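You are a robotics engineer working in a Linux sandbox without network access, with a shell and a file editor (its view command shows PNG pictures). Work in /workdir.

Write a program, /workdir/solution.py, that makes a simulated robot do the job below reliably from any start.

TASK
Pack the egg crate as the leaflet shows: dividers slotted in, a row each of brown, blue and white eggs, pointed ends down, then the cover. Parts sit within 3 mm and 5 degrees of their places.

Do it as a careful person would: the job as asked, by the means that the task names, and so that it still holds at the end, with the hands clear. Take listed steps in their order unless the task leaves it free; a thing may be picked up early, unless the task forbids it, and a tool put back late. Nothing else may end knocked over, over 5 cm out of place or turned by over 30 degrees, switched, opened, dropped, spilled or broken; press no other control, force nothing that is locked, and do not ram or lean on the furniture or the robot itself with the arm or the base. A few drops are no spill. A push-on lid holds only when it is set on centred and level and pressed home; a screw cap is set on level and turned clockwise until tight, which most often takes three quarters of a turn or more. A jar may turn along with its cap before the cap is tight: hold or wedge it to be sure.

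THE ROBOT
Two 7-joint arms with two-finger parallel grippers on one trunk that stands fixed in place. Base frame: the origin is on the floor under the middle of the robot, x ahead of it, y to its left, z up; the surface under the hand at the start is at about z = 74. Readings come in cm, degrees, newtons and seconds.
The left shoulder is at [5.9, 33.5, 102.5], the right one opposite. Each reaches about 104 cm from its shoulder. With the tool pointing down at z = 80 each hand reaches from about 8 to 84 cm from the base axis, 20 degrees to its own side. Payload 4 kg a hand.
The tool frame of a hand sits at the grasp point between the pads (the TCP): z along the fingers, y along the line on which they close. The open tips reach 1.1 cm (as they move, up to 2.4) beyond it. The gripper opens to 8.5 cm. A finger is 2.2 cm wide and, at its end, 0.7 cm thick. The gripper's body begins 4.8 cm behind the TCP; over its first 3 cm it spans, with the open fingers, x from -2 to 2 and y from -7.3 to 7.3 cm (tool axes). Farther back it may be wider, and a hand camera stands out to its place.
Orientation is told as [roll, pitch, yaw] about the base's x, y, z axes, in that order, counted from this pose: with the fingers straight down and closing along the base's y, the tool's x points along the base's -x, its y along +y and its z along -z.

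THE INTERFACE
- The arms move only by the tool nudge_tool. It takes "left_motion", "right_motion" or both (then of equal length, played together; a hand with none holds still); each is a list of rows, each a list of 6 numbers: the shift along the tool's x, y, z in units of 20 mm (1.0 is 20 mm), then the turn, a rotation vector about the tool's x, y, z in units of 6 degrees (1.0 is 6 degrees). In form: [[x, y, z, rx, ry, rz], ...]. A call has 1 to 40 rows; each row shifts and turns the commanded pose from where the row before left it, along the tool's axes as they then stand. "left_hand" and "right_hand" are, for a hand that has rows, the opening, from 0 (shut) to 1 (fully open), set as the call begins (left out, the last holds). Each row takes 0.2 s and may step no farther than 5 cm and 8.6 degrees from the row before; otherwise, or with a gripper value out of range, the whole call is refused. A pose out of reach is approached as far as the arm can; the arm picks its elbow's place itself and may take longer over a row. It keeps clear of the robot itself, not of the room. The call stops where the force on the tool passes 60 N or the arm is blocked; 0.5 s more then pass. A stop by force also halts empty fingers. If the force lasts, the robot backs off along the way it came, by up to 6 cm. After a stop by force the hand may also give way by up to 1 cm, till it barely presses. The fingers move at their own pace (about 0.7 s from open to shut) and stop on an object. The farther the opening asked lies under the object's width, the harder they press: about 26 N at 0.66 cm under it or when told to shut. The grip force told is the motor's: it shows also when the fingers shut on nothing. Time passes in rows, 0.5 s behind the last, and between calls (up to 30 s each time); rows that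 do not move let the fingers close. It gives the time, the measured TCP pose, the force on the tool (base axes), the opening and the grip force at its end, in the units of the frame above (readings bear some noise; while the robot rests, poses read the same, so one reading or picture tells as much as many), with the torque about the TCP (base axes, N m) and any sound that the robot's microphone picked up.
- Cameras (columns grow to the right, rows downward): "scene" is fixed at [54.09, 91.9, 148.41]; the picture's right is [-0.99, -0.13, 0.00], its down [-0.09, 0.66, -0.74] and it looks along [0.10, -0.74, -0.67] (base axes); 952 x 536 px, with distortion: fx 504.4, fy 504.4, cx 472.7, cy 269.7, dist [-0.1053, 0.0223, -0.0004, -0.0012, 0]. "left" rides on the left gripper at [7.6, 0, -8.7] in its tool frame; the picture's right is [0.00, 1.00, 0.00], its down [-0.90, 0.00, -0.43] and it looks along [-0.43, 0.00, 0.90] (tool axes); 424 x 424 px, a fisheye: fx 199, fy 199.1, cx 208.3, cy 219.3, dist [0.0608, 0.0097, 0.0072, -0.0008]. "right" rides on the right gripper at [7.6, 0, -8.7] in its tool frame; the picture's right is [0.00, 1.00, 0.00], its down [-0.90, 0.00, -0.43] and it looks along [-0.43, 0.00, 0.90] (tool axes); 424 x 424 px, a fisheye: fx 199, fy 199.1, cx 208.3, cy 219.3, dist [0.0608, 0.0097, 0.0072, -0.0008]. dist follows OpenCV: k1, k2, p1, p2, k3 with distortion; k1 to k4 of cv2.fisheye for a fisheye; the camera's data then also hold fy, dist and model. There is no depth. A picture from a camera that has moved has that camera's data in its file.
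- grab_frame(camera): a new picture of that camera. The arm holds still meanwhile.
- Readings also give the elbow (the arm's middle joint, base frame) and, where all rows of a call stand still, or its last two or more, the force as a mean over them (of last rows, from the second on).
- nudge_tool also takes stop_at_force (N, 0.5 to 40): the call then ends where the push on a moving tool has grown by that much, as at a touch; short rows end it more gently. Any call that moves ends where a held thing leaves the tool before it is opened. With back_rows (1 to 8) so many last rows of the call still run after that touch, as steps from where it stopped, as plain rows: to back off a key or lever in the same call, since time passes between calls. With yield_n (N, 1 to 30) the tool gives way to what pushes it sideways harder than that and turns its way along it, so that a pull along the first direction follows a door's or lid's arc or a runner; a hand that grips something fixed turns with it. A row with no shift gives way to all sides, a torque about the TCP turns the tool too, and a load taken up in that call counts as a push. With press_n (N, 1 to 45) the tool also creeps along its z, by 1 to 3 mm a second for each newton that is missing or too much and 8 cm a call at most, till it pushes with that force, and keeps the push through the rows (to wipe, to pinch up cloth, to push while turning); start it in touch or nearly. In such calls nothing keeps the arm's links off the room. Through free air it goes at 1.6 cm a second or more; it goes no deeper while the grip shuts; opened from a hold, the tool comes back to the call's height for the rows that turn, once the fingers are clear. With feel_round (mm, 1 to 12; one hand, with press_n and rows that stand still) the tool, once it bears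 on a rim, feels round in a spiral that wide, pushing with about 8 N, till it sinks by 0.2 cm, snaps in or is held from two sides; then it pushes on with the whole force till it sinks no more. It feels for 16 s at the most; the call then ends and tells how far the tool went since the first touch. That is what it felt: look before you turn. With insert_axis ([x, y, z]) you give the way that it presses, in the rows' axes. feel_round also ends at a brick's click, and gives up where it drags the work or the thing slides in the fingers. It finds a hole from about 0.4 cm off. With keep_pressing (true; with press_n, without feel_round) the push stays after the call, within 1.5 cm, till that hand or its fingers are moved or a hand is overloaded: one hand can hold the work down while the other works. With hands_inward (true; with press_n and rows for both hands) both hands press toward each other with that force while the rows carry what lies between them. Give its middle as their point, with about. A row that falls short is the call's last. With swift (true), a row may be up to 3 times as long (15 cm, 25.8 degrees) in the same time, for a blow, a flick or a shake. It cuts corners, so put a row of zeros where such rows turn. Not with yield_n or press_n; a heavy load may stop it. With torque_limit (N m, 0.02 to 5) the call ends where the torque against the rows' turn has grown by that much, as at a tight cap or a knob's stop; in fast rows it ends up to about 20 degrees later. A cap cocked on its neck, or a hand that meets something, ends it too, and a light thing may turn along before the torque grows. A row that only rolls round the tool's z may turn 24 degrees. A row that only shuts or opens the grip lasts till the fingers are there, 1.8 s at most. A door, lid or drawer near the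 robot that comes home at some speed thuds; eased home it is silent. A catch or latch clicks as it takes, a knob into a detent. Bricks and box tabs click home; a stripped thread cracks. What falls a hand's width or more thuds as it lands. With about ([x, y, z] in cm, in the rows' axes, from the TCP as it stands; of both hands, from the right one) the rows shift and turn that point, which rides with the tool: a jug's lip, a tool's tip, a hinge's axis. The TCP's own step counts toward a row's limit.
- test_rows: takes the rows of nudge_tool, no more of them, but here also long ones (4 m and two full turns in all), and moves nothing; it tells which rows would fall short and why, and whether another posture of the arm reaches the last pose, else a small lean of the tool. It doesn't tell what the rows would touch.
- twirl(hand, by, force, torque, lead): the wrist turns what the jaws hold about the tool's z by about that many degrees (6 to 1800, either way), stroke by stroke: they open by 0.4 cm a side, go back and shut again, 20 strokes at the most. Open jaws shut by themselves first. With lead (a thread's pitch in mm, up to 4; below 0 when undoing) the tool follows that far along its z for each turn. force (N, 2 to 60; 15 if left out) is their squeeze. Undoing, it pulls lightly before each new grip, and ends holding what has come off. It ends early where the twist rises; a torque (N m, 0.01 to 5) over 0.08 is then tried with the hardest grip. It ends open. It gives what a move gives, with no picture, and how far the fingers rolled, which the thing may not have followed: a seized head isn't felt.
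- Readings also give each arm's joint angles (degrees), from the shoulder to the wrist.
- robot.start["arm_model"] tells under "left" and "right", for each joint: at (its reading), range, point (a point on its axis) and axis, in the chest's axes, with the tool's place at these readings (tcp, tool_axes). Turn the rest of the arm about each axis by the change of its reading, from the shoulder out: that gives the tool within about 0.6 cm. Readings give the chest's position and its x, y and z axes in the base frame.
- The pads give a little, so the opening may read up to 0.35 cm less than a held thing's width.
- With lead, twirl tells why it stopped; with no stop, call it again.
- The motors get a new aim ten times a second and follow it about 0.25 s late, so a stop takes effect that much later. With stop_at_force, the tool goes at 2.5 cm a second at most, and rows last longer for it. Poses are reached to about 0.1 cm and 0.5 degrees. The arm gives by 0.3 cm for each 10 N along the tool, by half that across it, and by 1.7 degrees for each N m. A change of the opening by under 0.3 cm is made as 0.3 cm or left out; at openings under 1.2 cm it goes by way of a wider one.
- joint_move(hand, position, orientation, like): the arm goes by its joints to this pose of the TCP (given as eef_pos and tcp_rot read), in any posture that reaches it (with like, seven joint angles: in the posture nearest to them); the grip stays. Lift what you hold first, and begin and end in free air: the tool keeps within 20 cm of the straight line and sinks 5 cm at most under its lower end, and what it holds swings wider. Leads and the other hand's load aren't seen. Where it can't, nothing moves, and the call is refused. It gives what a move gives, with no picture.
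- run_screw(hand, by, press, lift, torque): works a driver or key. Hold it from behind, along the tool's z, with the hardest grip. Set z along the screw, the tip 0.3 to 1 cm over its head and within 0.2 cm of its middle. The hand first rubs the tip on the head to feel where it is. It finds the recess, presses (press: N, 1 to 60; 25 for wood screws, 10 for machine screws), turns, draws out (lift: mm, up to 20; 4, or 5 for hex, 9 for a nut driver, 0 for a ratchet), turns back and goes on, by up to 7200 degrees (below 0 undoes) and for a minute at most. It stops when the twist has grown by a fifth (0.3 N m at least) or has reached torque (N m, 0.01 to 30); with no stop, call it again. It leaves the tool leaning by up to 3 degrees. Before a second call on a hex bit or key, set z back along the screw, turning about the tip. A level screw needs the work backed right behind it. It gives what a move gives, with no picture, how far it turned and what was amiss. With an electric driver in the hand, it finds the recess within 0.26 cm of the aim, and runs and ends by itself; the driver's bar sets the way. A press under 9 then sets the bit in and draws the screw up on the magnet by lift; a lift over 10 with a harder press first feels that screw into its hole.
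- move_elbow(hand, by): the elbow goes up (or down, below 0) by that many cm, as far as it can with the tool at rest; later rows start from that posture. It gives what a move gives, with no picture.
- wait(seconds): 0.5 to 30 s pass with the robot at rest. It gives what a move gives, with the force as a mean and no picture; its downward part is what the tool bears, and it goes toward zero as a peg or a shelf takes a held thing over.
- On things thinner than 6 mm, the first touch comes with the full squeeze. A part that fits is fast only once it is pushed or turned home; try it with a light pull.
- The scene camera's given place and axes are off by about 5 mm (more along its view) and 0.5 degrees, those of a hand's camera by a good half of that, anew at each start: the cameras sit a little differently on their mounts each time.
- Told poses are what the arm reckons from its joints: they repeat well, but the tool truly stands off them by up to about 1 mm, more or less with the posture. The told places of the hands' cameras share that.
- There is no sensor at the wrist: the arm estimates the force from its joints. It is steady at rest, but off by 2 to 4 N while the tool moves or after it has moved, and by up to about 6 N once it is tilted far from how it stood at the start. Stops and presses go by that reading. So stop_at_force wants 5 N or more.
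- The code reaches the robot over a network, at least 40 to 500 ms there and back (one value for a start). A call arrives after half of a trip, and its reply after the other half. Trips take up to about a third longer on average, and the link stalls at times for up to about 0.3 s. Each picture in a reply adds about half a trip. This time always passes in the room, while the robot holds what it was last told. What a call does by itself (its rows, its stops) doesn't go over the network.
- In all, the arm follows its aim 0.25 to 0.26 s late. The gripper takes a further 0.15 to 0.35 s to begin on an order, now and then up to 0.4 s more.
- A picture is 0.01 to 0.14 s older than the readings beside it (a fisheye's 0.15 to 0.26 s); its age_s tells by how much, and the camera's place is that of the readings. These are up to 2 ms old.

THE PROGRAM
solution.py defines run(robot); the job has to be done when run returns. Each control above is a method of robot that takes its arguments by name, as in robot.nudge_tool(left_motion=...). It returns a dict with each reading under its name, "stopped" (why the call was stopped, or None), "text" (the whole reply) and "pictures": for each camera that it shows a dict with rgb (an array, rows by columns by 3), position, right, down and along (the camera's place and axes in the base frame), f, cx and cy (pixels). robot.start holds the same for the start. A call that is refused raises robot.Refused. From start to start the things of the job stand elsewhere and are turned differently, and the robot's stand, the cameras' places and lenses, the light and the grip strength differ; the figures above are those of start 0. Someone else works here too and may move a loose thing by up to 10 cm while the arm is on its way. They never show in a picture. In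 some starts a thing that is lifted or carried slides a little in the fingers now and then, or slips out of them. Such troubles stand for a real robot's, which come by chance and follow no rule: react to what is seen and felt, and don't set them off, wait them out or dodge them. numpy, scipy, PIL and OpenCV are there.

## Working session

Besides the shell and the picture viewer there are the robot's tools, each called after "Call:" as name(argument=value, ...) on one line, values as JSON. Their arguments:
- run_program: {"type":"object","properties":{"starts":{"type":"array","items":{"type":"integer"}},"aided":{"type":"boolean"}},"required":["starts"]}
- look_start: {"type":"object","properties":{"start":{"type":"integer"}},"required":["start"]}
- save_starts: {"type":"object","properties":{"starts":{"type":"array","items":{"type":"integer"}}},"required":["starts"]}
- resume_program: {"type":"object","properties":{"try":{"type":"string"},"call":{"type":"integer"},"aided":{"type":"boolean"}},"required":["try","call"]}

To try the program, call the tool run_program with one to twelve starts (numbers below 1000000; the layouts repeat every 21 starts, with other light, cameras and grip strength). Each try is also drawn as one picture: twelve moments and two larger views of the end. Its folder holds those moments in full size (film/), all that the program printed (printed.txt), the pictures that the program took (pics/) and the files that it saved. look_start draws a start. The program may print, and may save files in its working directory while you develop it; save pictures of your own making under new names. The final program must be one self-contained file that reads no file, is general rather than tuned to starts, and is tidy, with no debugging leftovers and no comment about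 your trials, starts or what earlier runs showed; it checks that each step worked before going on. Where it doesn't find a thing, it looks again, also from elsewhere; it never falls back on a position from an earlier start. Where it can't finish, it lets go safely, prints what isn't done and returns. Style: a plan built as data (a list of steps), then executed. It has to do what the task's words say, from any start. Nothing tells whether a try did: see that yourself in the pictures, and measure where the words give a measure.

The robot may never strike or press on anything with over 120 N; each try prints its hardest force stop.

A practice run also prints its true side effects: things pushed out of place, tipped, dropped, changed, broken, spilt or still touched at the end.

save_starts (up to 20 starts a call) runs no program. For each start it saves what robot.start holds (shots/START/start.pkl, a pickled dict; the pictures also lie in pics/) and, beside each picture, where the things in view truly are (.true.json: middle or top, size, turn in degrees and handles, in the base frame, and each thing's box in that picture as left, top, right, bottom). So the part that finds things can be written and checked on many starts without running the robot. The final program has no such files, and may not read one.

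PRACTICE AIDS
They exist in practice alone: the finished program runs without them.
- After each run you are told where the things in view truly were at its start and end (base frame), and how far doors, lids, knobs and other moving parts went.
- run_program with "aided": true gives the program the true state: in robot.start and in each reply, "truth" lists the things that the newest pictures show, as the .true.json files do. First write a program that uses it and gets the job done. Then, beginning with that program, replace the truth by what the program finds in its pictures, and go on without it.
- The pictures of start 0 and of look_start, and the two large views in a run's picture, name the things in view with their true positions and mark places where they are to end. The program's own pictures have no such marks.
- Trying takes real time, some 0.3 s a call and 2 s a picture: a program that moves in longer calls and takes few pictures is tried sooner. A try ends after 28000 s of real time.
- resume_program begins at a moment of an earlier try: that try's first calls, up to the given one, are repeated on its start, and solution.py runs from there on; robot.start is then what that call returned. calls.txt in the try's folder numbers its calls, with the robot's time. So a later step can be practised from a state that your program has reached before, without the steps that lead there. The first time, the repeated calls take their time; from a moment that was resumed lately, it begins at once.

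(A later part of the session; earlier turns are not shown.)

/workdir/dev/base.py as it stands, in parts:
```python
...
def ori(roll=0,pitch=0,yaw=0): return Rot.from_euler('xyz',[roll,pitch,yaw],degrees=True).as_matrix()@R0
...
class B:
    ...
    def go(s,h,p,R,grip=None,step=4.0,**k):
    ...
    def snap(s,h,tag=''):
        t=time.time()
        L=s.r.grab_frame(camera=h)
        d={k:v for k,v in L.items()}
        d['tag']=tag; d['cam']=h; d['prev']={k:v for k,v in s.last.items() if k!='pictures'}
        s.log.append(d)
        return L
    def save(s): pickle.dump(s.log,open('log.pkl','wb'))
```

Call:
run_program(starts=[0], aided=true)

```text
start 0: the program ran to its end; ended at 39 s after 36 calls; force stops 0; side effects: none; picture: runs/003_start0/film.png
truly, at the start (base frame, cm): egg crate middle [70.8, 15.0, 75.7], turned -101.0 degrees; long divider middle [48.8, 28.7, 75.7], turned -67.0 degrees; long divider middle [51.9, 30.0, 75.7], turned -67.0 degrees; short divider middle [49.4, -10.1, 75.7], turned -91.0 degrees; short divider middle [52.8, -10.1, 75.7], turned -91.0 degrees; short divider middle [56.2, -10.2, 75.7], turned -91.0 degrees; white egg middle [70.5, -29.6, 77.4], turned -98.0 degrees; white egg middle [66.8, -9.7, 77.4], turned -98.0 degrees; white egg middle [77.7, -24.1, 77.4], turned -98.0 degrees; white egg middle [72.3, -16.9, 77.4], turned -98.0 degrees; blue egg middle [65.1, -22.4, 77.4], turned -98.0 degrees; blue egg middle [76.9, -30.4, 77.4], turned -98.0 degrees; blue egg middle [73.1, -10.5, 77.4], turned -98.0 degrees; blue egg middle [78.6, -17.7, 77.4], turned -98.0 degrees; brown egg middle [71.4, -23.2, 77.4], turned -98.0 degrees; brown egg middle [65.9, -16.0, 77.4], turned -98.0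 degrees
truly, at the end (base frame, cm): egg crate middle [70.8, 15.0, 75.7], turned -101.0 degrees; long divider middle [48.8, 28.7, 75.7], turned -67.0 degrees; long divider middle [51.9, 30.0, 75.7], turned -67.0 degrees; short divider middle [49.4, -10.1, 75.7], turned -91.0 degrees; short divider middle [52.8, -10.1, 75.7], turned -91.0 degrees; short divider middle [56.2, -10.2, 75.7], turned -91.0 degrees; white egg middle [70.5, -29.6, 77.4], turned -98.0 degrees; white egg middle [66.8, -9.7, 77.4], turned -98.0 degrees; white egg middle [77.7, -24.1, 77.4], turned -98.0 degrees; white egg middle [72.3, -16.9, 77.4], turned -98.0 degrees; blue egg middle [65.1, -22.4, 77.4], turned -98.0 degrees; blue egg middle [76.9, -30.4, 77.4], turned -98.0 degrees; blue egg middle [73.1, -10.5, 77.4], turned -98.0 degrees; blue egg middle [78.6, -17.7, 77.4], turned -98.0 degrees; brown egg middle [71.4, -23.2, 77.4], turned -98.0 degrees; brown egg middle [65.9, -16.0, 77.4], turned -98.0 degrees
2.49]
chest axes: [[1.0, 0.0, 0.0], [0.0, 1.0, 0.0], [0.0, 0.0, 1.0]]
taken ['stopped', 'text', 'taken', 'truth', 'pictures']
go left [70 15 92] [  0.   0. -11.] -> [69.92, 15.02, 92.0] [0.2, -0.2, -10.9] F [0.7, 0.0, 0.1] op 8.51 0.1 t 3.0 None [] 0.6s
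go left [70 15 92] [  0.   0. -11.] -> [70.03, 15.01, 92.02] [0.0, 0.3, -10.9] F [-0.1, -0.1, -1.1] op 8.51 0.1 t 3.9 None [] 0.5s
go left [76 15 84] [  0.   0. -11.] -> [75.94, 14.99, 84.0] [-0.4, 0.0, -11.0] F [-1.0, -0.5, 0.9] op 8.51 0.1 t 5.2 None [] 0.8s
go left [68 15 81] [  0.   0. -11.] -> [68.06, 15.06, 80.96] [0.3, -0.1, -10.9] F [0.3, 0.9, 0.6] op 8.51 0.1 t 7.3 None [] 1.1s
go left [68 24 81] [  0.   0. -11.] -> [67.99, 23.88, 81.01] [-0.4, -0.1, -11.1] F [2.2, -0.9, -0.8] op 8.51 0.0 t 8.8 None [] 0.8s
go left [68 15 84] [   0.    0. -101.] -> [68.0, 21.01, 81.95] [-0.4, 0.1, -41.2] F [1.1, -0.4, 0.1] op 8.51 0.1 t 11.5 None [] 1.6s
go left [68  5 81] [   0.    0. -101.] -> [67.98, 20.96, 81.85] [-0.4, 0.1, -41.2] F [1.1, -0.1, -0.8] op 8.51 0.1 t 12.6 None [] 0.6s
go left [ 70  15 100] [  0. -30.   0.] -> [69.86, 14.87, 100.08] [0.2, -30.3, -0.1] F [1.0, 0.4, 0.2] op 8.51 0.1 t 15.2 None [] 1.4s
go left [70 46 95] [0. 0. 0.] -> [70.09, 46.13, 94.97] [-0.3, 0.2, -0.3] F [-0.2, -0.6, -0.2] op 8.51 0.0 t 17.7 None [] 1.5s
go left [66 46 88] [  0. -20.   0.] -> [65.98, 45.86, 88.0] [0.3, -20.2, 0.3] F [1.9, -0.6, 0.2] op 8.51 0.0 t 19.5 None [] 1.1s
go left [52 30 88] [ 0.  0. 23.] -> [51.97, 30.07, 88.0] [0.3, -0.3, 22.9] F [0.8, 0.2, 0.0] op 8.51 0.0 t 21.7 None [] 1.2s
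go left [47 28 81] [ -0. -15.  23.] -> [46.91, 27.98, 80.97] [-0.2, -14.7, 23.0] F [0.9, 0.9, 0.9] op 8.51 0.0 t 23.2 None [] 0.8s
go left [50 29 84] [  0.   0. -67.] -> [50.06, 28.96, 84.02] [-0.2, -0.3, -67.0] F [0.5, -0.7, -1.1] op 8.51 0.0 t 27.1 None [] 2.3s
go left [ 50  40 100] [0. 0. 0.] -> [49.99, 40.04, 100.15] [0.2, -0.1, 0.1] F [-0.7, -0.8, -1.6] op 8.51 0.2 t 29.8 None [] 1.4s
go right [ 54 -10  88] [0. 0. 0.] -> [54.03, -9.97, 88.0] [0.0, 0.0, 0.0] F [0.8, 0.6, -1.0] op 8.51 0.1 t 31.9 None [] 1.5s
go right [ 48 -10  81] [  0. -15.   0.] -> [48.0, -10.06, 81.05] [0.0, -15.1, 0.0] F [1.6, 1.6, -2.5] op 8.51 0.1 t 33.5 None [] 0.9s
go right [ 72 -20  94] [ 0.  0. -8.] -> [72.05, -19.93, 93.9] [0.1, 0.0, -7.8] F [-0.4, -0.1, -1.0] op 8.51 0.0 t 36.3 None [] 1.9s
go right [ 64 -20  85] [  0. -25.  -8.] -> [63.96, -20.02, 85.04] [0.1, -25.2, -7.8] F [0.8, 0.5, -2.4] op 8.51 0.1 t 38.5 None [] 1.4s
every row is in reach
```

```bash
cd /workdir; ls runs/003_start0 runs/003_start0/pics | head -70; head -50 runs/003_start0/printed.txt | cut -c1-400; head -8 runs/003_start0/calls.txt | cut -c1-250
cat > dev/mont.py <<'EOF'
import sys,pickle,cv2,numpy as np
def mont(ims,cols,out,scale=1):
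    ims=[cv2.resize(i,None,fx=scale,fy=scale,interpolation=cv2.INTER_CUBIC) if scale!=1 else i for i in ims]
    while len(ims)%cols: ims.append(np.zeros_like(ims[0]))
    cv2.imwrite(out,np.vstack([np.hstack(ims[i:i+cols]) for i in range(0,len(ims),cols)]))
if __name__=='__main__':
    L=pickle.load(open(sys.argv[1]+'/log.pkl','rb'))
    idx=[int(a) for a in sys.argv[4:]] or range(len(L))
    ims=[]
    for i in idx:
        im=np.ascontiguousarray(L[i]['pictures'][L[i]['cam']]['rgb'][:,:,::-1]); cv2.putText(im,str(i),(4,20),0,.6,(0,255,255),1); ims.append(im)
    mont(ims,int(sys.argv[2]),'/tmp/m.png',float(sys.argv[3]))
EOF
python3 dev/mont.py runs/003_start0 4 1
```

```text
runs/003_start0:
calls.txt
film
film.png
log.pkl
pics
printed.txt
solution.py

runs/003_start0/pics:
000_left.json
000_left.png
000_right.json
000_right.png
000_scene.json
000_scene.png
002_left.json
002_left.png
007_left.json
007_left.png
009_left.json
009_left.png
011_left.json
011_left.png
014_left.json
014_left.png
016_left.json
016_left.png
018_left.json
018_left.png
021_left.json
021_left.png
023_left.json
023_left.png
025_left.json
025_left.png
028_left.json
028_left.png
030_left.json
030_left.png
034_right.json
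034_right.png
036_right.json
036_right.png
039_right.json
039_right.png
041_right.json
041_right.png
['stopped', 'text', 't', 'left_eef_pos', 'left_tcp_rot', 'left_ft_force', 'left_wrist_torque', 'left_opening', 'left_gripper_force', 'left_joint angles', 'left_elbow', 'right_eef_pos', 'right_tcp_rot', 'right_ft_force', 'right_wrist_torque', 'right_opening', 'right_gripper_force', 'right_joint angles', 'right_elbow', 'chest position', 'chest axes', 'truth', 'pictures', 'arm_model']
16
{'name': 'egg crate', 'centre': [70.8, 15.0, 75.7], 'size': [25.7, 20.1, 3.4], 'yaw': -101.0, 'tilt': 0, 'foot_top_z': [74.0, 77.4]}
{'name': 'long divider', 'centre': [48.8, 28.7, 75.7], 'size': [23.3, 0.4, 1.8], 'yaw': -67.0, 'tilt': 0, 'foot_top_z': [74.8, 76.6]}
{'name': 'long divider', 'centre': [51.9, 30.0, 75.7], 'size': [23.3, 0.4, 1.8], 'yaw': -67.0, 'tilt': 0, 'foot_top_z': [74.8, 76.6]}
{'name': 'short divider', 'centre': [49.4, -10.1, 75.7], 'size': [17.7, 0.4, 1.8], 'yaw': -91.0, 'tilt': 0, 'foot_top_z': [74.8, 76.6]}
{'name': 'short divider', 'centre': [52.8, -10.1, 75.7], 'size': [17.7, 0.4, 1.8], 'yaw': -91.0, 'tilt': 0, 'foot_top_z': [74.8, 76.6]}
{'name': 'short divider', 'centre': [56.2, -10.2, 75.7], 'size': [17.7, 0.4, 1.8], 'yaw': -91.0, 'tilt': 0, 'foot_top_z': [74.8, 76.6]}
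{'name': 'white egg', 'centre': [70.5, -29.6, 77.4], 'size': [4.3, 4.3, 5.7], 'yaw': -98.0, 'tilt': 0, 'foot_top_z': [74.6, 80.3]}
{'name': 'white egg', 'centre': [66.8, -9.7, 77.4], 'size': [4.3, 4.3, 5.7], 'yaw': -98.0, 'tilt': 0, 'foot_top_z': [74.6, 80.3]}
{'name': 'white egg', 'centre': [77.7, -24.1, 77.4], 'size': [4.3, 4.3, 5.7], 'yaw': -98.0, 'tilt': 0, 'foot_top_z': [74.6, 80.3]}
{'name': 'white egg', 'centre': [72.3, -16.9, 77.4], 'size': [4.3, 4.3, 5.7], 'yaw': -98.0, 'tilt': 0, 'foot_top_z': [74.6, 80.3]}
{'name': 'blue egg', 'centre': [65.1, -22.4, 77.4], 'size': [4.3, 4.3, 5.7], 'yaw': -98.0, 'tilt': 0, 'foot_top_z': [74.6, 80.3]}
{'name': 'blue egg', 'centre': [76.9, -30.4, 77.4], 'size': [4.3, 4.3, 5.7], 'yaw': -98.0, 'tilt': 0, 'foot_top_z': [74.6, 80.3]}
{'name': 'blue egg', 'centre': [73.1, -10.5, 77.4], 'size': [4.3, 4.3, 5.7], 'yaw': -98.0, 'tilt': 0, 'foot_top_z': [74.6, 80.3]}
{'name': 'blue egg', 'centre': [78.6, -17.7, 77.4], 'size': [4.3, 4.3, 5.7], 'yaw': -98.0, 'tilt': 0, 'foot_top_z': [74.6, 80.3]}
{'name': 'brown egg', 'centre': [71.4, -23.2, 77.4], 'size': [4.3, 4.3, 5.7], 'yaw': -98.0, 'tilt': 0, 'foot_top_z': [74.6, 80.3]}
{'name': 'brown egg', 'centre': [65.9, -16.0, 77.4], 'size': [4.3, 4.3, 5.7], 'yaw': -98.0, 'tilt': 0, 'foot_top_z': [74.6, 80.3]}
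go left [70 15 92] [  0.   0. -11.] -> [70.06, 14.96, 92.02] [0.1, 0.0, -11.0] F [-0.5, -0.1, 0.5] op 8.51 0.1 t 1.8 None [] 1.2s
t: 1.8
left_eef_pos: [70.06, 14.96, 92.02]
left_tcp_rot: [0.1, 0.0, -11.0]
left_ft_force: [-0.5, -0.1, 0.5]
left_wrist_torque: [-0.07, -0.04, -0.19]
left_opening: 8.51
left_gripper_force: 0.1
left_joint angles: [6.8, 60.2, -33.8, 36.8, 29.0, 88.1, 164.7]
left_elbow: [42.22, 29.42, 123.68]
right_eef_pos: [42.54, -17.52, 106.35]
right_tcp_rot: [0.0, -0.1, -0.1]
right_ft_force: [0.4, 0.3, -1.3]
right_wrist_torque: [-0.01, 0.11, 0.01]
right_opening: 8.51
right_gripper_force: 0.0
right_joint angles: [-11.2, 17.3, -45.9, 88.3, 12.6, 79.7, 144.3]
right_elbow: [17.69, -36.09, 142.78]
left joints allow a turn about the tool's z of: [10.0, -360.0]
chest position: [0.01, -0.0, 102.49]
chest axes: [[1.0, 0.0, 0.0], [0.0, 1.0, 0.0], [0.0, 0.0, 1.0]]
taken ['stopped', 'text', 'taken', 'truth', 'pictures']
go left [70 15 92] [  0.   0. -11.] -> [69.92, 15.02, 92.0] [0.2, -0.2, -10.9] F [0.7, 0.0, 0.1] op 8.51 0.1 t 3.0 None [] 0.6s
go left [70 15 92] [  0.   0. -11.] -> [70.03, 15.01, 92.02] [0.0, 0.3, -10.9] F [-0.1, -0.1, -1.1] op 8.51 0.1 t 3.9 None [] 0.5s
go left [76 15 84] [  0.   0. -11.] -> [75.94, 14.99, 84.0] [-0.4, 0.0, -11.0] F [-1.0, -0.5, 0.9] op 8.51 0.1 t 5.2 None [] 0.8s
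go left [68 15 81] [  0.   0. -11.] -> [68.06, 15.06, 80.96] [0.3, -0.1, -10.9] F [0.3, 0.9, 0.6] op 8.51 0.1 t 7.3 None [] 1.1s
go left [68 24 81] [  0.   0. -11.] -> [67.99, 23.88, 81.01] [-0.4, -0.1, -11.1] F [2.2, -0.9, -0.8] op 8.51 0.0 t 8.8 None [] 0.8s
go left [68 15 84] [   0.    0. -101.] -> [68.0, 21.01, 81.95] [-0.4, 0.1, -41.2] F [1.1, -0.4, 0.1] op 8.51 0.1 t 11.5 None [] 1.6s
go left [68  5 81] [   0.    0. -101.] -> [67.98, 20.96, 81.85] [-0.4, 0.1, -41.2] F [1.1, -0.1, -0.8] op 8.51 0.1 t 12.6 None [] 0.6s
go left [ 70  15 100] [  0. -30.   0.] -> [69.86, 14.87, 100.08] [0.2, -30.3, -0.1] F [1.0, 0.4, 0.2] op 8.51 0.1 t 15.2 None [] 1.4s
go left [70 46 95] [0. 0. 0.] -> [70.09, 46.13, 94.97] [-0.3, 0.2, -0.3] F [-0.2, -0.6, -0.2] op 8.51 0.0 t 17.7 None [] 1.5s
go left [66 46 88] [  0. -20.   0.] -> [65.98, 45.86, 88.0] [0.3, -20.2, 0.3] F [1.9, -0.6, 0.2] op 8.51 0.0 t 19.5 None [] 1.1s
1 1.8 s nudge_tool
2 2.0 s grab_frame
3 3.0 s nudge_tool
4 3.9 s nudge_tool
5 5.2 s nudge_tool
6 5.4 s grab_frame
7 7.3 s nudge_tool
8 7.5 s grab_frame
```

View /tmp/m.png

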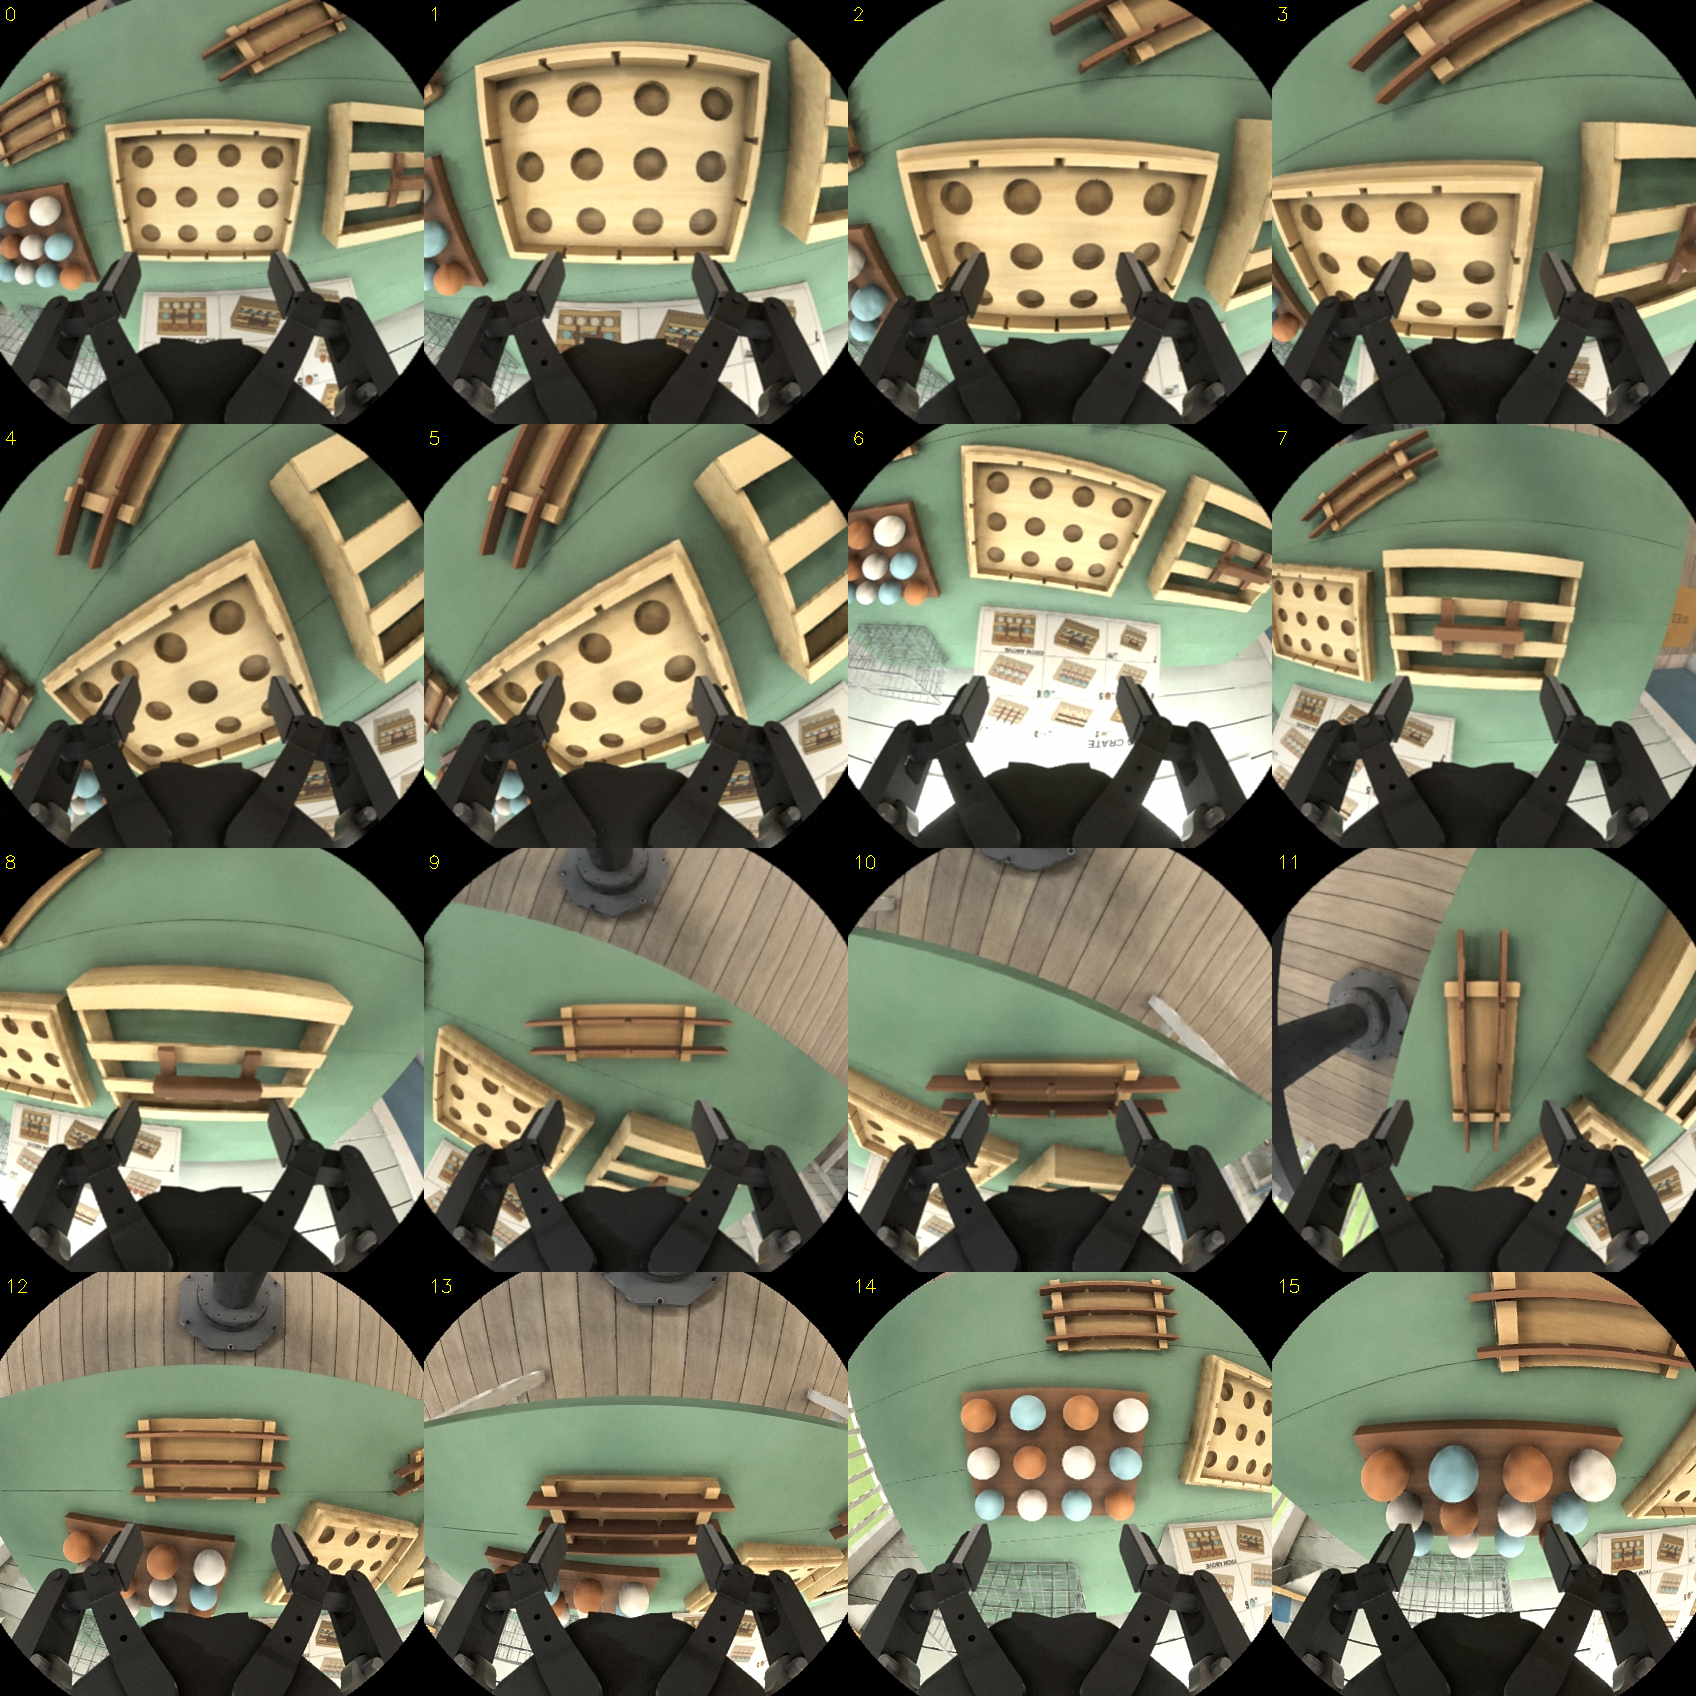

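```bash
cd /workdir; python3 - <<'EOF'
import pickle,cv2,numpy as np
L=pickle.load(open('runs/003_start0/log.pkl','rb'))
def im(i): return np.ascontiguousarray(L[i]['pictures'][L[i]['cam']]['rgb'][:,:,::-1])
def z(i,x0,y0,x1,y1,s): return cv2.resize(im(i)[y0:y1,x0:x1],None,fx=s,fy=s,interpolation=cv2.INTER_CUBIC)
a=z(2,40,125,380,260,4);b=z(10,20,200,360,300,4);c=z(13,40,190,380,290,4)
cv2.imwrite('/tmp/a.png',np.vstack([a,b,c]))
s=cv2.imread('shots/0/pics/000_scene.png')
a=cv2.resize(s[20:210,500:650],None,fx=4,fy=4,interpolation=cv2.INTER_CUBIC)
b=cv2.rotate(z(6,125,170,315,330,4),cv2.ROTATE_180)
cv2.imwrite('/tmp/b.png',np.hstack([a,np.vstack([b,np.zeros((120,760,3),np.uint8)])]))
print(L[0]['pictures']['left'].keys()); print(L[0]['pictures']['left']['position'],L[0]['taken'])
EOF
```

```text
dict_keys(['position', 'right', 'down', 'along', 'f', 'cx', 'cy', 'fy', 'dist', 'model', 'age_s', 'rgb'])
[ 62.53  16.31 100.6 ] 
```

View /tmp/a.png

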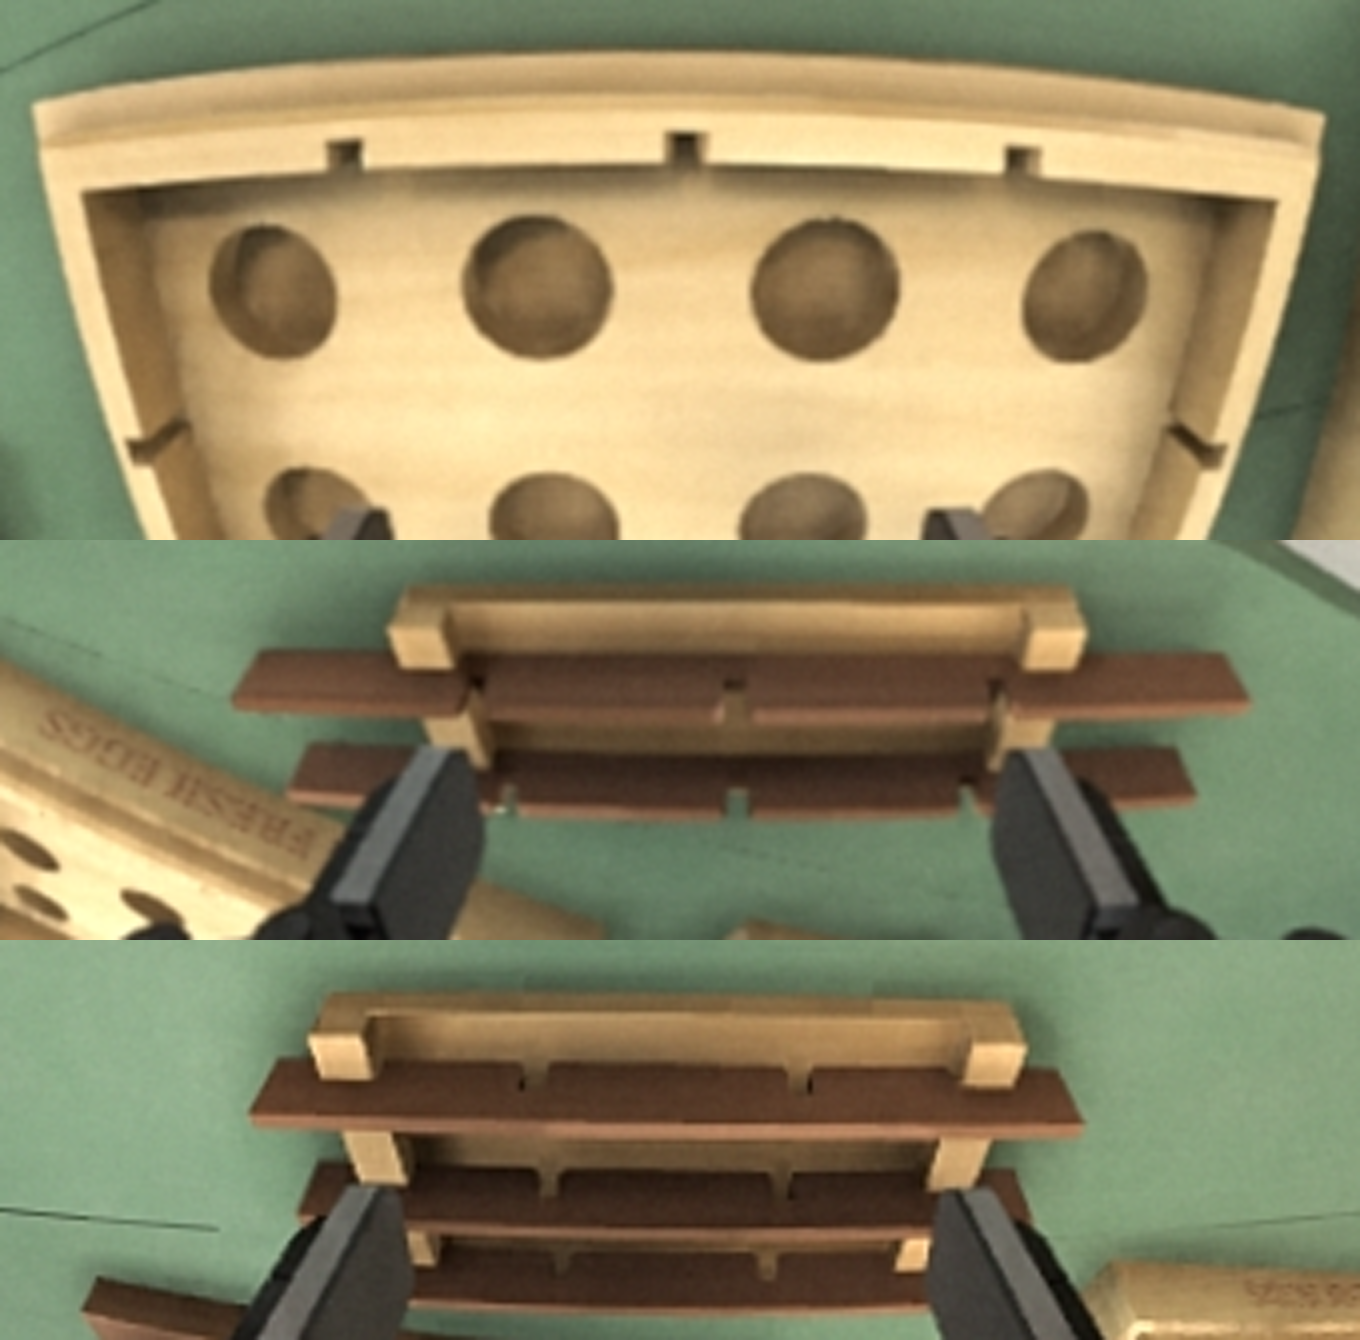

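View /tmp/b.png

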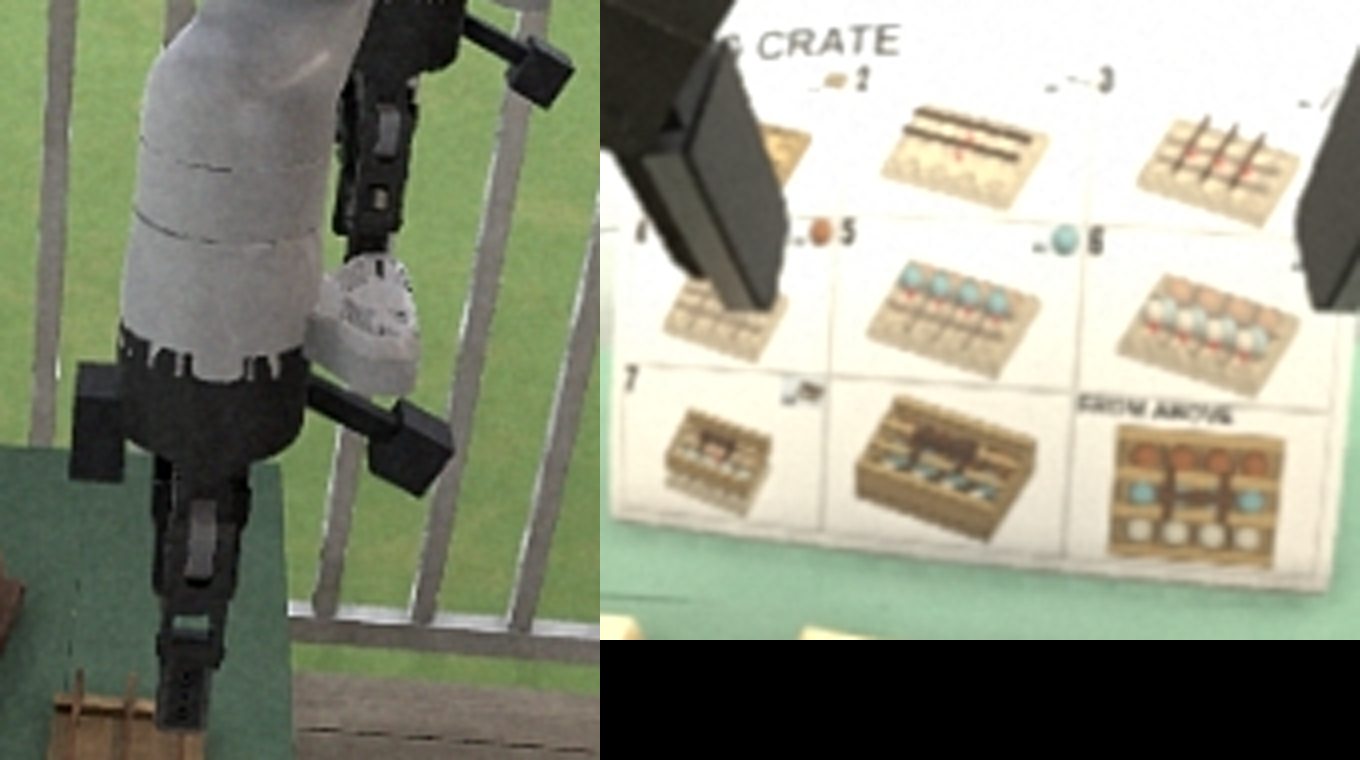

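```bash
cd /workdir; cat dev/base.py > solution.py; cat >> solution.py <<'EOF'
def T(az,tilt):
    # fingers lean by tilt towards azimuth az, camera on the upper side
    return Rot.from_euler('z',az,degrees=True).as_matrix()@Rot.from_euler('y',-tilt,degrees=True).as_matrix()@ori(0,0,180)
def run(robot):
    b=B(robot)
    def raw(h,rows,**k):
        L=b.last=robot.nudge_tool(**{h+'_motion':rows},**k)
        print('raw',rows[0],len(rows),k,L[h+'_eef_pos'],L[h+'_tcp_rot'],L[h+'_ft_force'],L[h+'_opening'],L[h+'_gripper_force'],L['t'],L['stopped'])
    b.go('left',[55,18,100],ori(0,0,90))
    b.go('left',[70,15,88],T(-101,15)); b.snap('left','crate'); print(b.last['left_joint angles'])
    for i in range(3): raw('left',[[0]*6])
    L=robot.wait(seconds=2); print(L['left_eef_pos'],L['left_tcp_rot'])
    for i in range(4): raw('left',[[0,0.015,0,0,0,0]])
    for i in range(6): raw('left',[[0,-0.015,0,0,0,0]])
    for i in range(4): raw('left',[[0,0,0,0,0,0.03]])
    for i in range(6): raw('left',[[0,0,0,0,0,-0.03]])
    for i in range(3): raw('left',[[0,0,0.1,0,0,0]]*2)
    for p,az,t in [([72,15,84],-101,20),([70,10,82],-101,0),([70,20,82],-101,0),([68,15,86],-60,25),([70,15,90],-11,25),([70,15,83],-11,25),([76,15,81],-11,25),([64,15,81],-11,15),([70,22,82],20,25),([66,15,86],50,15)]:
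        b.go('left',p,T(az,t)); b.snap('left','crate'); print(b.last['left_joint angles'])
    b.go('left',[68,30,95],T(0,25)); b.snap('left','cover')
    for p,az,t in [([70,46,95],0,25),([70,46,88],0,25),([70,46,88],-45,25),([70,46,88],-95,15),([70,38,88],-95,0),([56,46,86],-20,-10),([64,58,86],-95,-15)]:
        b.go('left',p,T(az,t)); b.snap('left','cover'); print(b.last['left_joint angles'])
    for p,az,t in [([50,29,86],-67,20),([50,29,80],-67,20),([50,29,81],-20,25),([50,29,80],23,0),([50,29,84],23,25)]:
        b.go('left',p,T(az,t)); b.snap('left','long'); print(b.last['left_joint angles'])
    b.go('left',[50,40,100],T(-67,0))
    b.go('right',[50,-15,100],ori(0,0,-90))
    for p,az,t in [([53,-10,86],90,20),([53,-10,80],90,20),([53,-10,81],45,25),([50,-10,80],0,0),([53,-10,84],0,25)]:
        b.go('right',p,T(az,t)); b.snap('right','short'); print(b.last['right_joint angles'])
    for p,az,t in [([72,-20,92],0,25),([72,-20,86],-8,25),([72,-20,86],37,35),([66,-20,85],-8,0),([72,-20,88],70,25)]:
        b.go('right',p,T(az,t)); b.snap('right','eggs'); print(b.last['right_joint angles'])
    for p,az,t in [([70,12,90],35,35),([70,12,84],35,35),([66,10,84],70,35),([68,10,84],0,35),([78,10,82],35,35)]:
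        b.go('right',p,T(az,t)); b.snap('right','crate'); print(b.last['right_joint angles'])
    for g in (0.6,0.5,0.2,0.15,0.1,0.05,0):
        raw('right',[[0]*6]*3,right_hand=g); b.snap('right','grip')
    b.save()
EOF
```

```text
(no output)
```

Call:
run_program(starts=[0])

```text
start 0: the program ran to its end; ended at 134 s after 122 calls; force stops 0; side effects: none; picture: runs/004_start0/film.png
truly, at the start (base frame, cm): egg crate middle [70.8, 15.0, 75.7], turned -101.0 degrees; long divider middle [48.8, 28.7, 75.7], turned -67.0 degrees; long divider middle [51.9, 30.0, 75.7], turned -67.0 degrees; short divider middle [49.4, -10.1, 75.7], turned -91.0 degrees; short divider middle [52.8, -10.1, 75.7], turned -91.0 degrees; short divider middle [56.2, -10.2, 75.7], turned -91.0 degrees; white egg middle [70.5, -29.6, 77.4], turned -98.0 degrees; white egg middle [66.8, -9.7, 77.4], turned -98.0 degrees; white egg middle [77.7, -24.1, 77.4], turned -98.0 degrees; white egg middle [72.3, -16.9, 77.4], turned -98.0 degrees; blue egg middle [65.1, -22.4, 77.4], turned -98.0 degrees; blue egg middle [76.9, -30.4, 77.4], turned -98.0 degrees; blue egg middle [73.1, -10.5, 77.4], turned -98.0 degrees; blue egg middle [78.6, -17.7, 77.4], turned -98.0 degrees; brown egg middle [71.4, -23.2, 77.4], turned -98.0 degrees; brown egg middle [65.9, -16.0, 77.4], turned -98.0 degrees
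truly, at the end (base frame, cm): egg crate middle [70.8, 15.0, 75.7], turned -101.0 degrees; long divider middle [48.8, 28.7, 75.7], turned -67.0 degrees; long divider middle [51.9, 30.0, 75.7], turned -67.0 degrees; short divider middle [49.4, -10.1, 75.7], turned -91.0 degrees; short divider middle [52.8, -10.1, 75.7], turned -91.0 degrees; short divider middle [56.2, -10.2, 75.7], turned -91.0 degrees; white egg middle [70.5, -29.6, 77.4], turned -98.0 degrees; white egg middle [66.8, -9.7, 77.4], turned -98.0 degrees; white egg middle [77.7, -24.1, 77.4], turned -98.0 degrees; white egg middle [72.3, -16.9, 77.4], turned -98.0 degrees; blue egg middle [65.1, -22.4, 77.4], turned -98.0 degrees; blue egg middle [73.1, -10.5, 77.4], turned -98.0 degrees; blue egg middle [78.6, -17.7, 77.4], turned -98.0 degrees; brown egg middle [71.4, -23.2, 77.4], turned -98.0 degrees; brown egg middle [65.9, -16.0, 77.4], turned -98.0 degrees; brown egg middle [79.5, -11.4, 77.4], turned -98.0 degrees
72 -20  86] [ -0.  25. 172.] -> [72.02, -20.07, 86.16] [-0.2, 25.3, 171.5] F [1.2, 1.7, -1.7] op 8.51 0.1 t 98.5 None [] 0.8s
[31.4, 46.5, 28.7, 82.2, -20.3, 32.4, -8.5]
go right [ 72 -20  86] [   0.   35. -143.] -> [72.04, -20.06, 86.03] [0.2, 34.8, -142.7] F [1.9, 0.3, -1.1] op 8.51 0.0 t 100.8 None [] 1.4s
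[-9.9, 45.8, -20.7, 88.9, -15.4, 18.8, 49.5]
go right [ 66 -20  85] [  0.   0. 172.] -> [65.97, -19.94, 84.97] [0.3, 0.0, 171.8] F [1.1, 1.2, -1.2] op 8.51 0.1 t 103.3 None [] 1.8s
[20.6, 51.7, 18.1, 63.6, -15.1, 66.9, -11.2]
go right [ 72 -20  88] [  -0.   25. -110.] -> [72.04, -19.98, 88.01] [0.1, 25.1, -109.8] F [1.0, -0.3, -2.0] op 8.51 0.2 t 106.5 None [] 1.9s
[-6.5, 52.5, -15.8, 62.2, -12.7, 57.1, 74.0]
go right [70 12 90] [  -0.   35. -145.] -> [70.03, 11.98, 90.09] [-0.2, 35.1, -145.1] F [-0.2, -0.5, -1.4] op 8.51 0.1 t 109.3 None [] 1.8s
[40.3, 50.3, 11.2, 66.6, -16.9, 29.3, 11.4]
go right [70 12 84] [  -0.   35. -145.] -> [69.86, 11.98, 83.95] [-0.2, 34.9, -145.0] F [2.5, 0.5, -2.4] op 8.51 0.0 t 111.0 None [] 1.1s
[39.2, 54.6, 8.7, 69.5, -17.6, 22.0, 12.9]
go right [66 10 84] [  -0.   35. -110.] -> [66.02, 10.04, 84.04] [0.1, 35.1, -109.9] F [2.2, -0.8, -1.2] op 8.51 0.0 t 113.1 None [] 1.3s
[15.6, 56.4, -21.6, 69.7, -12.9, 31.0, 55.8]
go right [68 10 84] [  0.  35. 180.] -> [68.05, 9.99, 84.09] [-0.1, 34.8, 179.8] F [-0.1, 1.4, -3.3] op 8.51 0.0 t 116.0 None [] 1.7s
[63.9, 62.1, 45.9, 66.4, -25.0, 35.9, -30.6]
go right [78 10 82] [  -0.   35. -145.] -> [78.04, 10.02, 82.08] [0.3, 34.9, -144.9] F [0.1, 0.2, -2.8] op 8.51 0.1 t 118.7 None [] 1.7s
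[34.0, 64.1, 11.5, 51.7, -23.2, 31.2, 19.2]
raw [0, 0, 0, 0, 0, 0] 3 {'right_hand': 0.6} [78.04, 10.02, 81.95] [0.3, 34.9, -144.9] [0.5, 0.1, -2.7] 5.12 0.0 121.7 None
raw [0, 0, 0, 0, 0, 0] 3 {'right_hand': 0.5} [78.04, 10.02, 81.96] [0.3, 34.9, -144.9] [0.5, 0.2, -2.7] 4.19 0.1 123.6 None
raw [0, 0, 0, 0, 0, 0] 3 {'right_hand': 0.2} [78.04, 10.02, 81.96] [0.3, 34.9, -144.9] [0.4, 0.3, -2.7] 1.73 0.1 125.6 None
raw [0, 0, 0, 0, 0, 0] 3 {'right_hand': 0.15} [78.04, 10.02, 81.96] [0.3, 34.9, -144.9] [0.5, 0.1, -2.7] 1.31 0.1 127.5 None
raw [0, 0, 0, 0, 0, 0] 3 {'right_hand': 0.1} [78.04, 10.02, 81.96] [0.3, 34.9, -144.9] [0.4, 0.2, -2.8] 0.83 0.1 129.5 None
raw [0, 0, 0, 0, 0, 0] 3 {'right_hand': 0.05} [78.04, 10.01, 81.96] [0.3, 34.9, -144.9] [0.4, 0.1, -2.7] 0.38 0.0 131.8 None
raw [0, 0, 0, 0, 0, 0] 3 {'right_hand': 0} [78.04, 10.02, 81.96] [0.3, 34.9, -144.9] [0.5, 0.0, -2.7] 0.0 21.2 133.4 None
```

```bash
cd /workdir; head -48 runs/004_start0/printed.txt | cut -c1-170; python3 dev/mont.py runs/004_start0 5 0.8 0 1 2 4 6 7 11 12 14 15 17 19 20 22 24 25 27 30 31 34 39 41
```

```text
go left [ 55  18 100] [ 0.  0. 90.] -> [54.98, 17.99, 99.94] [-0.1, -0.2, 90.3] F [-0.2, -0.3, -1.1] op 8.51 0.1 t 3.0 None [] 2.0s
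go left [70 15 88] [ 0. 15. 79.] -> [69.99, 14.98, 87.99] [0.4, 15.2, 78.7] F [-0.6, 0.2, -0.5] op 8.51 0.2 t 4.7 None [] 1.1s
[1.7, 60.3, -22.2, 43.0, 4.1, 78.6, 87.5]
raw [0, 0, 0, 0, 0, 0] 1 {} [69.97, 14.96, 87.98] [0.2, 15.1, 78.7] [-0.3, 0.6, -0.4] 8.51 0.0 5.9 None
raw [0, 0, 0, 0, 0, 0] 1 {} [69.97, 14.96, 87.98] [0.3, 15.1, 78.7] [-0.3, 0.6, -0.3] 8.51 0.1 6.8 None
raw [0, 0, 0, 0, 0, 0] 1 {} [69.97, 14.96, 87.98] [0.3, 15.1, 78.7] [-0.3, 0.6, -0.2] 8.51 0.1 7.7 None
[69.97, 14.97, 87.98] [0.3, 15.1, 78.7]
raw [0, 0.015, 0, 0, 0, 0] 1 {} [69.97, 14.96, 87.98] [0.3, 15.1, 78.7] [-0.4, 0.5, -0.3] 8.51 0.1 11.2 None
raw [0, 0.015, 0, 0, 0, 0] 1 {} [69.87, 14.93, 87.98] [0.3, 15.1, 78.7] [0.5, 0.6, -0.2] 8.51 0.1 12.1 None
raw [0, 0.015, 0, 0, 0, 0] 1 {} [69.87, 14.94, 88.0] [0.2, 15.1, 78.7] [0.4, 0.6, -0.2] 8.51 0.0 13.0 None
raw [0, 0.015, 0, 0, 0, 0] 1 {} [69.87, 14.94, 88.0] [0.3, 15.1, 78.7] [0.4, 0.7, -0.1] 8.51 0.0 13.9 None
raw [0, -0.015, 0, 0, 0, 0] 1 {} [69.87, 14.94, 88.0] [0.3, 15.1, 78.7] [0.5, 0.6, -0.1] 8.51 0.1 14.8 None
raw [0, -0.015, 0, 0, 0, 0] 1 {} [69.87, 14.94, 88.0] [0.3, 15.1, 78.7] [0.5, 0.6, -0.2] 8.51 0.2 15.6 None
raw [0, -0.015, 0, 0, 0, 0] 1 {} [69.95, 14.97, 88.02] [0.3, 15.1, 78.7] [0.2, 0.2, -0.6] 8.51 0.0 16.5 None
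raw [0, -0.015, 0, 0, 0, 0] 1 {} [69.94, 14.96, 88.05] [0.2, 15.1, 78.7] [0.0, 0.2, -0.6] 8.51 0.1 17.4 None
raw [0, -0.015, 0, 0, 0, 0] 1 {} [69.94, 14.96, 88.04] [0.3, 15.1, 78.7] [-0.1, 0.1, -0.6] 8.51 0.0 18.2 None
raw [0, -0.015, 0, 0, 0, 0] 1 {} [70.04, 14.96, 88.02] [0.3, 15.1, 78.7] [-0.6, -0.7, -0.7] 8.51 0.1 19.1 None
raw [0, 0, 0, 0, 0, 0.03] 1 {} [70.04, 14.96, 88.02] [0.3, 15.1, 78.7] [-0.6, -0.6, -0.6] 8.51 0.1 20.0 None
raw [0, 0, 0, 0, 0, 0.03] 1 {} [70.05, 14.96, 88.03] [0.3, 15.1, 78.7] [-0.6, -0.5, -0.7] 8.51 0.0 20.9 None
raw [0, 0, 0, 0, 0, 0.03] 1 {} [70.05, 14.97, 88.01] [-0.3, 14.9, 78.1] [-0.6, 0.0, -0.8] 8.51 0.0 21.8 None
raw [0, 0, 0, 0, 0, 0.03] 1 {} [70.04, 14.96, 88.03] [-0.2, 14.9, 78.1] [-0.6, -0.1, -0.8] 8.51 0.1 22.6 None
raw [0, 0, 0, 0, 0, -0.03] 1 {} [70.04, 14.96, 88.02] [-0.2, 14.9, 78.1] [-0.6, -0.2, -0.8] 8.51 0.1 23.5 None
raw [0, 0, 0, 0, 0, -0.03] 1 {} [70.04, 14.96, 88.03] [-0.2, 14.9, 78.1] [-0.6, -0.1, -0.7] 8.51 0.0 24.4 None
raw [0, 0, 0, 0, 0, -0.03] 1 {} [70.03, 14.95, 88.03] [0.3, 15.1, 78.7] [-0.4, -0.8, -0.3] 8.51 0.1 25.3 None
raw [0, 0, 0, 0, 0, -0.03] 1 {} [70.04, 14.96, 88.02] [0.3, 15.1, 78.7] [-0.2, -0.8, -0.3] 8.51 0.1 26.1 None
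raw [0, 0, 0, 0, 0, -0.03] 1 {} [70.04, 14.96, 88.03] [0.3, 15.1, 78.7] [-0.2, -0.8, -0.4] 8.51 0.1 27.0 None
raw [0, 0, 0, 0, 0, -0.03] 1 {} [70.04, 14.95, 88.01] [0.2, 15.1, 79.2] [-0.5, -0.4, 0.3] 8.51 0.1 27.9 None
raw [0, 0, 0.1, 0, 0, 0] 2 {} [70.01, 14.79, 87.66] [0.2, 15.1, 79.2] [0.3, 0.0, -0.1] 8.51 0.1 29.0 None
raw [0, 0, 0.1, 0, 0, 0] 2 {} [69.93, 14.66, 87.23] [0.3, 15.1, 79.2] [0.1, -0.1, -0.5] 8.51 0.0 30.1 None
raw [0, 0, 0.1, 0, 0, 0] 2 {} [69.97, 14.6, 86.84] [0.3, 15.1, 79.2] [-0.3, 0.6, -1.3] 8.51 0.1 31.1 None
go left [72 15 84] [-0. 20. 79.] -> [71.97, 15.01, 83.99] [-0.1, 19.8, 79.0] F [0.0, 0.0, -1.0] op 8.51 0.0 t 32.2 None [] 0.7s
[-0.3, 66.2, -23.9, 39.3, 2.0, 76.8, 90.7]
go left [70 10 82] [ 0.  0. 79.] -> [70.1, 10.18, 82.11] [0.0, 0.2, 79.3] F [0.3, 0.8, 0.5] op 8.51 0.1 t 33.7 None [] 0.9s
[15.4, 64.4, -13.5, 41.0, 12.3, 75.5, 76.3]
go left [70 20 82] [ 0.  0. 79.] -> [69.89, 19.8, 81.91] [0.0, 0.4, 78.8] F [0.1, 0.0, -0.3] op 8.51 0.1 t 35.3 None [] 1.1s
[6.0, 59.8, -14.3, 52.2, 12.8, 69.3, 83.3]
go left [68 15 86] [  0.  25. 120.] -> [68.08, 15.07, 85.99] [-0.3, 24.7, 120.0] F [0.0, 1.1, -0.1] op 8.51 0.0 t 37.4 None [] 1.3s
[-3.5, 47.4, -19.2, 78.6, -7.9, 40.2, 57.5]
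go left [70 15 90] [  0.  25. 169.] -> [70.01, 14.93, 90.02] [0.0, 24.8, 168.6] F [0.4, 0.2, 0.8] op 8.51 0.0 t 39.9 None [] 1.5s
[23.5, 39.9, 11.8, 82.7, -10.1, 33.5, 2.5]
go left [70 15 83] [  0.  25. 169.] -> [69.99, 14.96, 83.06] [0.0, 25.2, 169.1] F [1.3, 0.5, -0.1] op 8.51 0.1 t 41.3 None [] 0.8s
[22.6, 45.5, 10.0, 86.7, -11.2, 23.5, 3.0]
go left [76 15 81] [  0.  25. 169.] -> [76.02, 15.11, 80.93] [0.0, 24.9, 169.1] F [0.4, -0.7, -0.9] op 8.51 0.0 t 42.7 None [] 0.9s
[19.7, 53.6, 9.4, 72.7, -11.2, 29.6, 3.7]
go left [64 15 81] [  0.  15. 169.] -> [63.97, 14.93, 81.0] [-0.1, 15.2, 169.0] F [2.7, -0.4, 0.2] op 8.51 0.0 t 44.4 None [] 1.0s
[25.1, 45.0, 11.6, 88.5, -11.8, 32.3, 2.2]
go left [70 22 82] [   0.   25. -160.] -> [70.03, 21.99, 82.03] [0.0, 24.9, -160.1] F [1.2, 0.0, -0.8] op 8.51 0.1 t 46.5 None [] 1.3s
[33.5, 49.4, 29.9, 86.1, -16.0, 28.5, -24.2]
```

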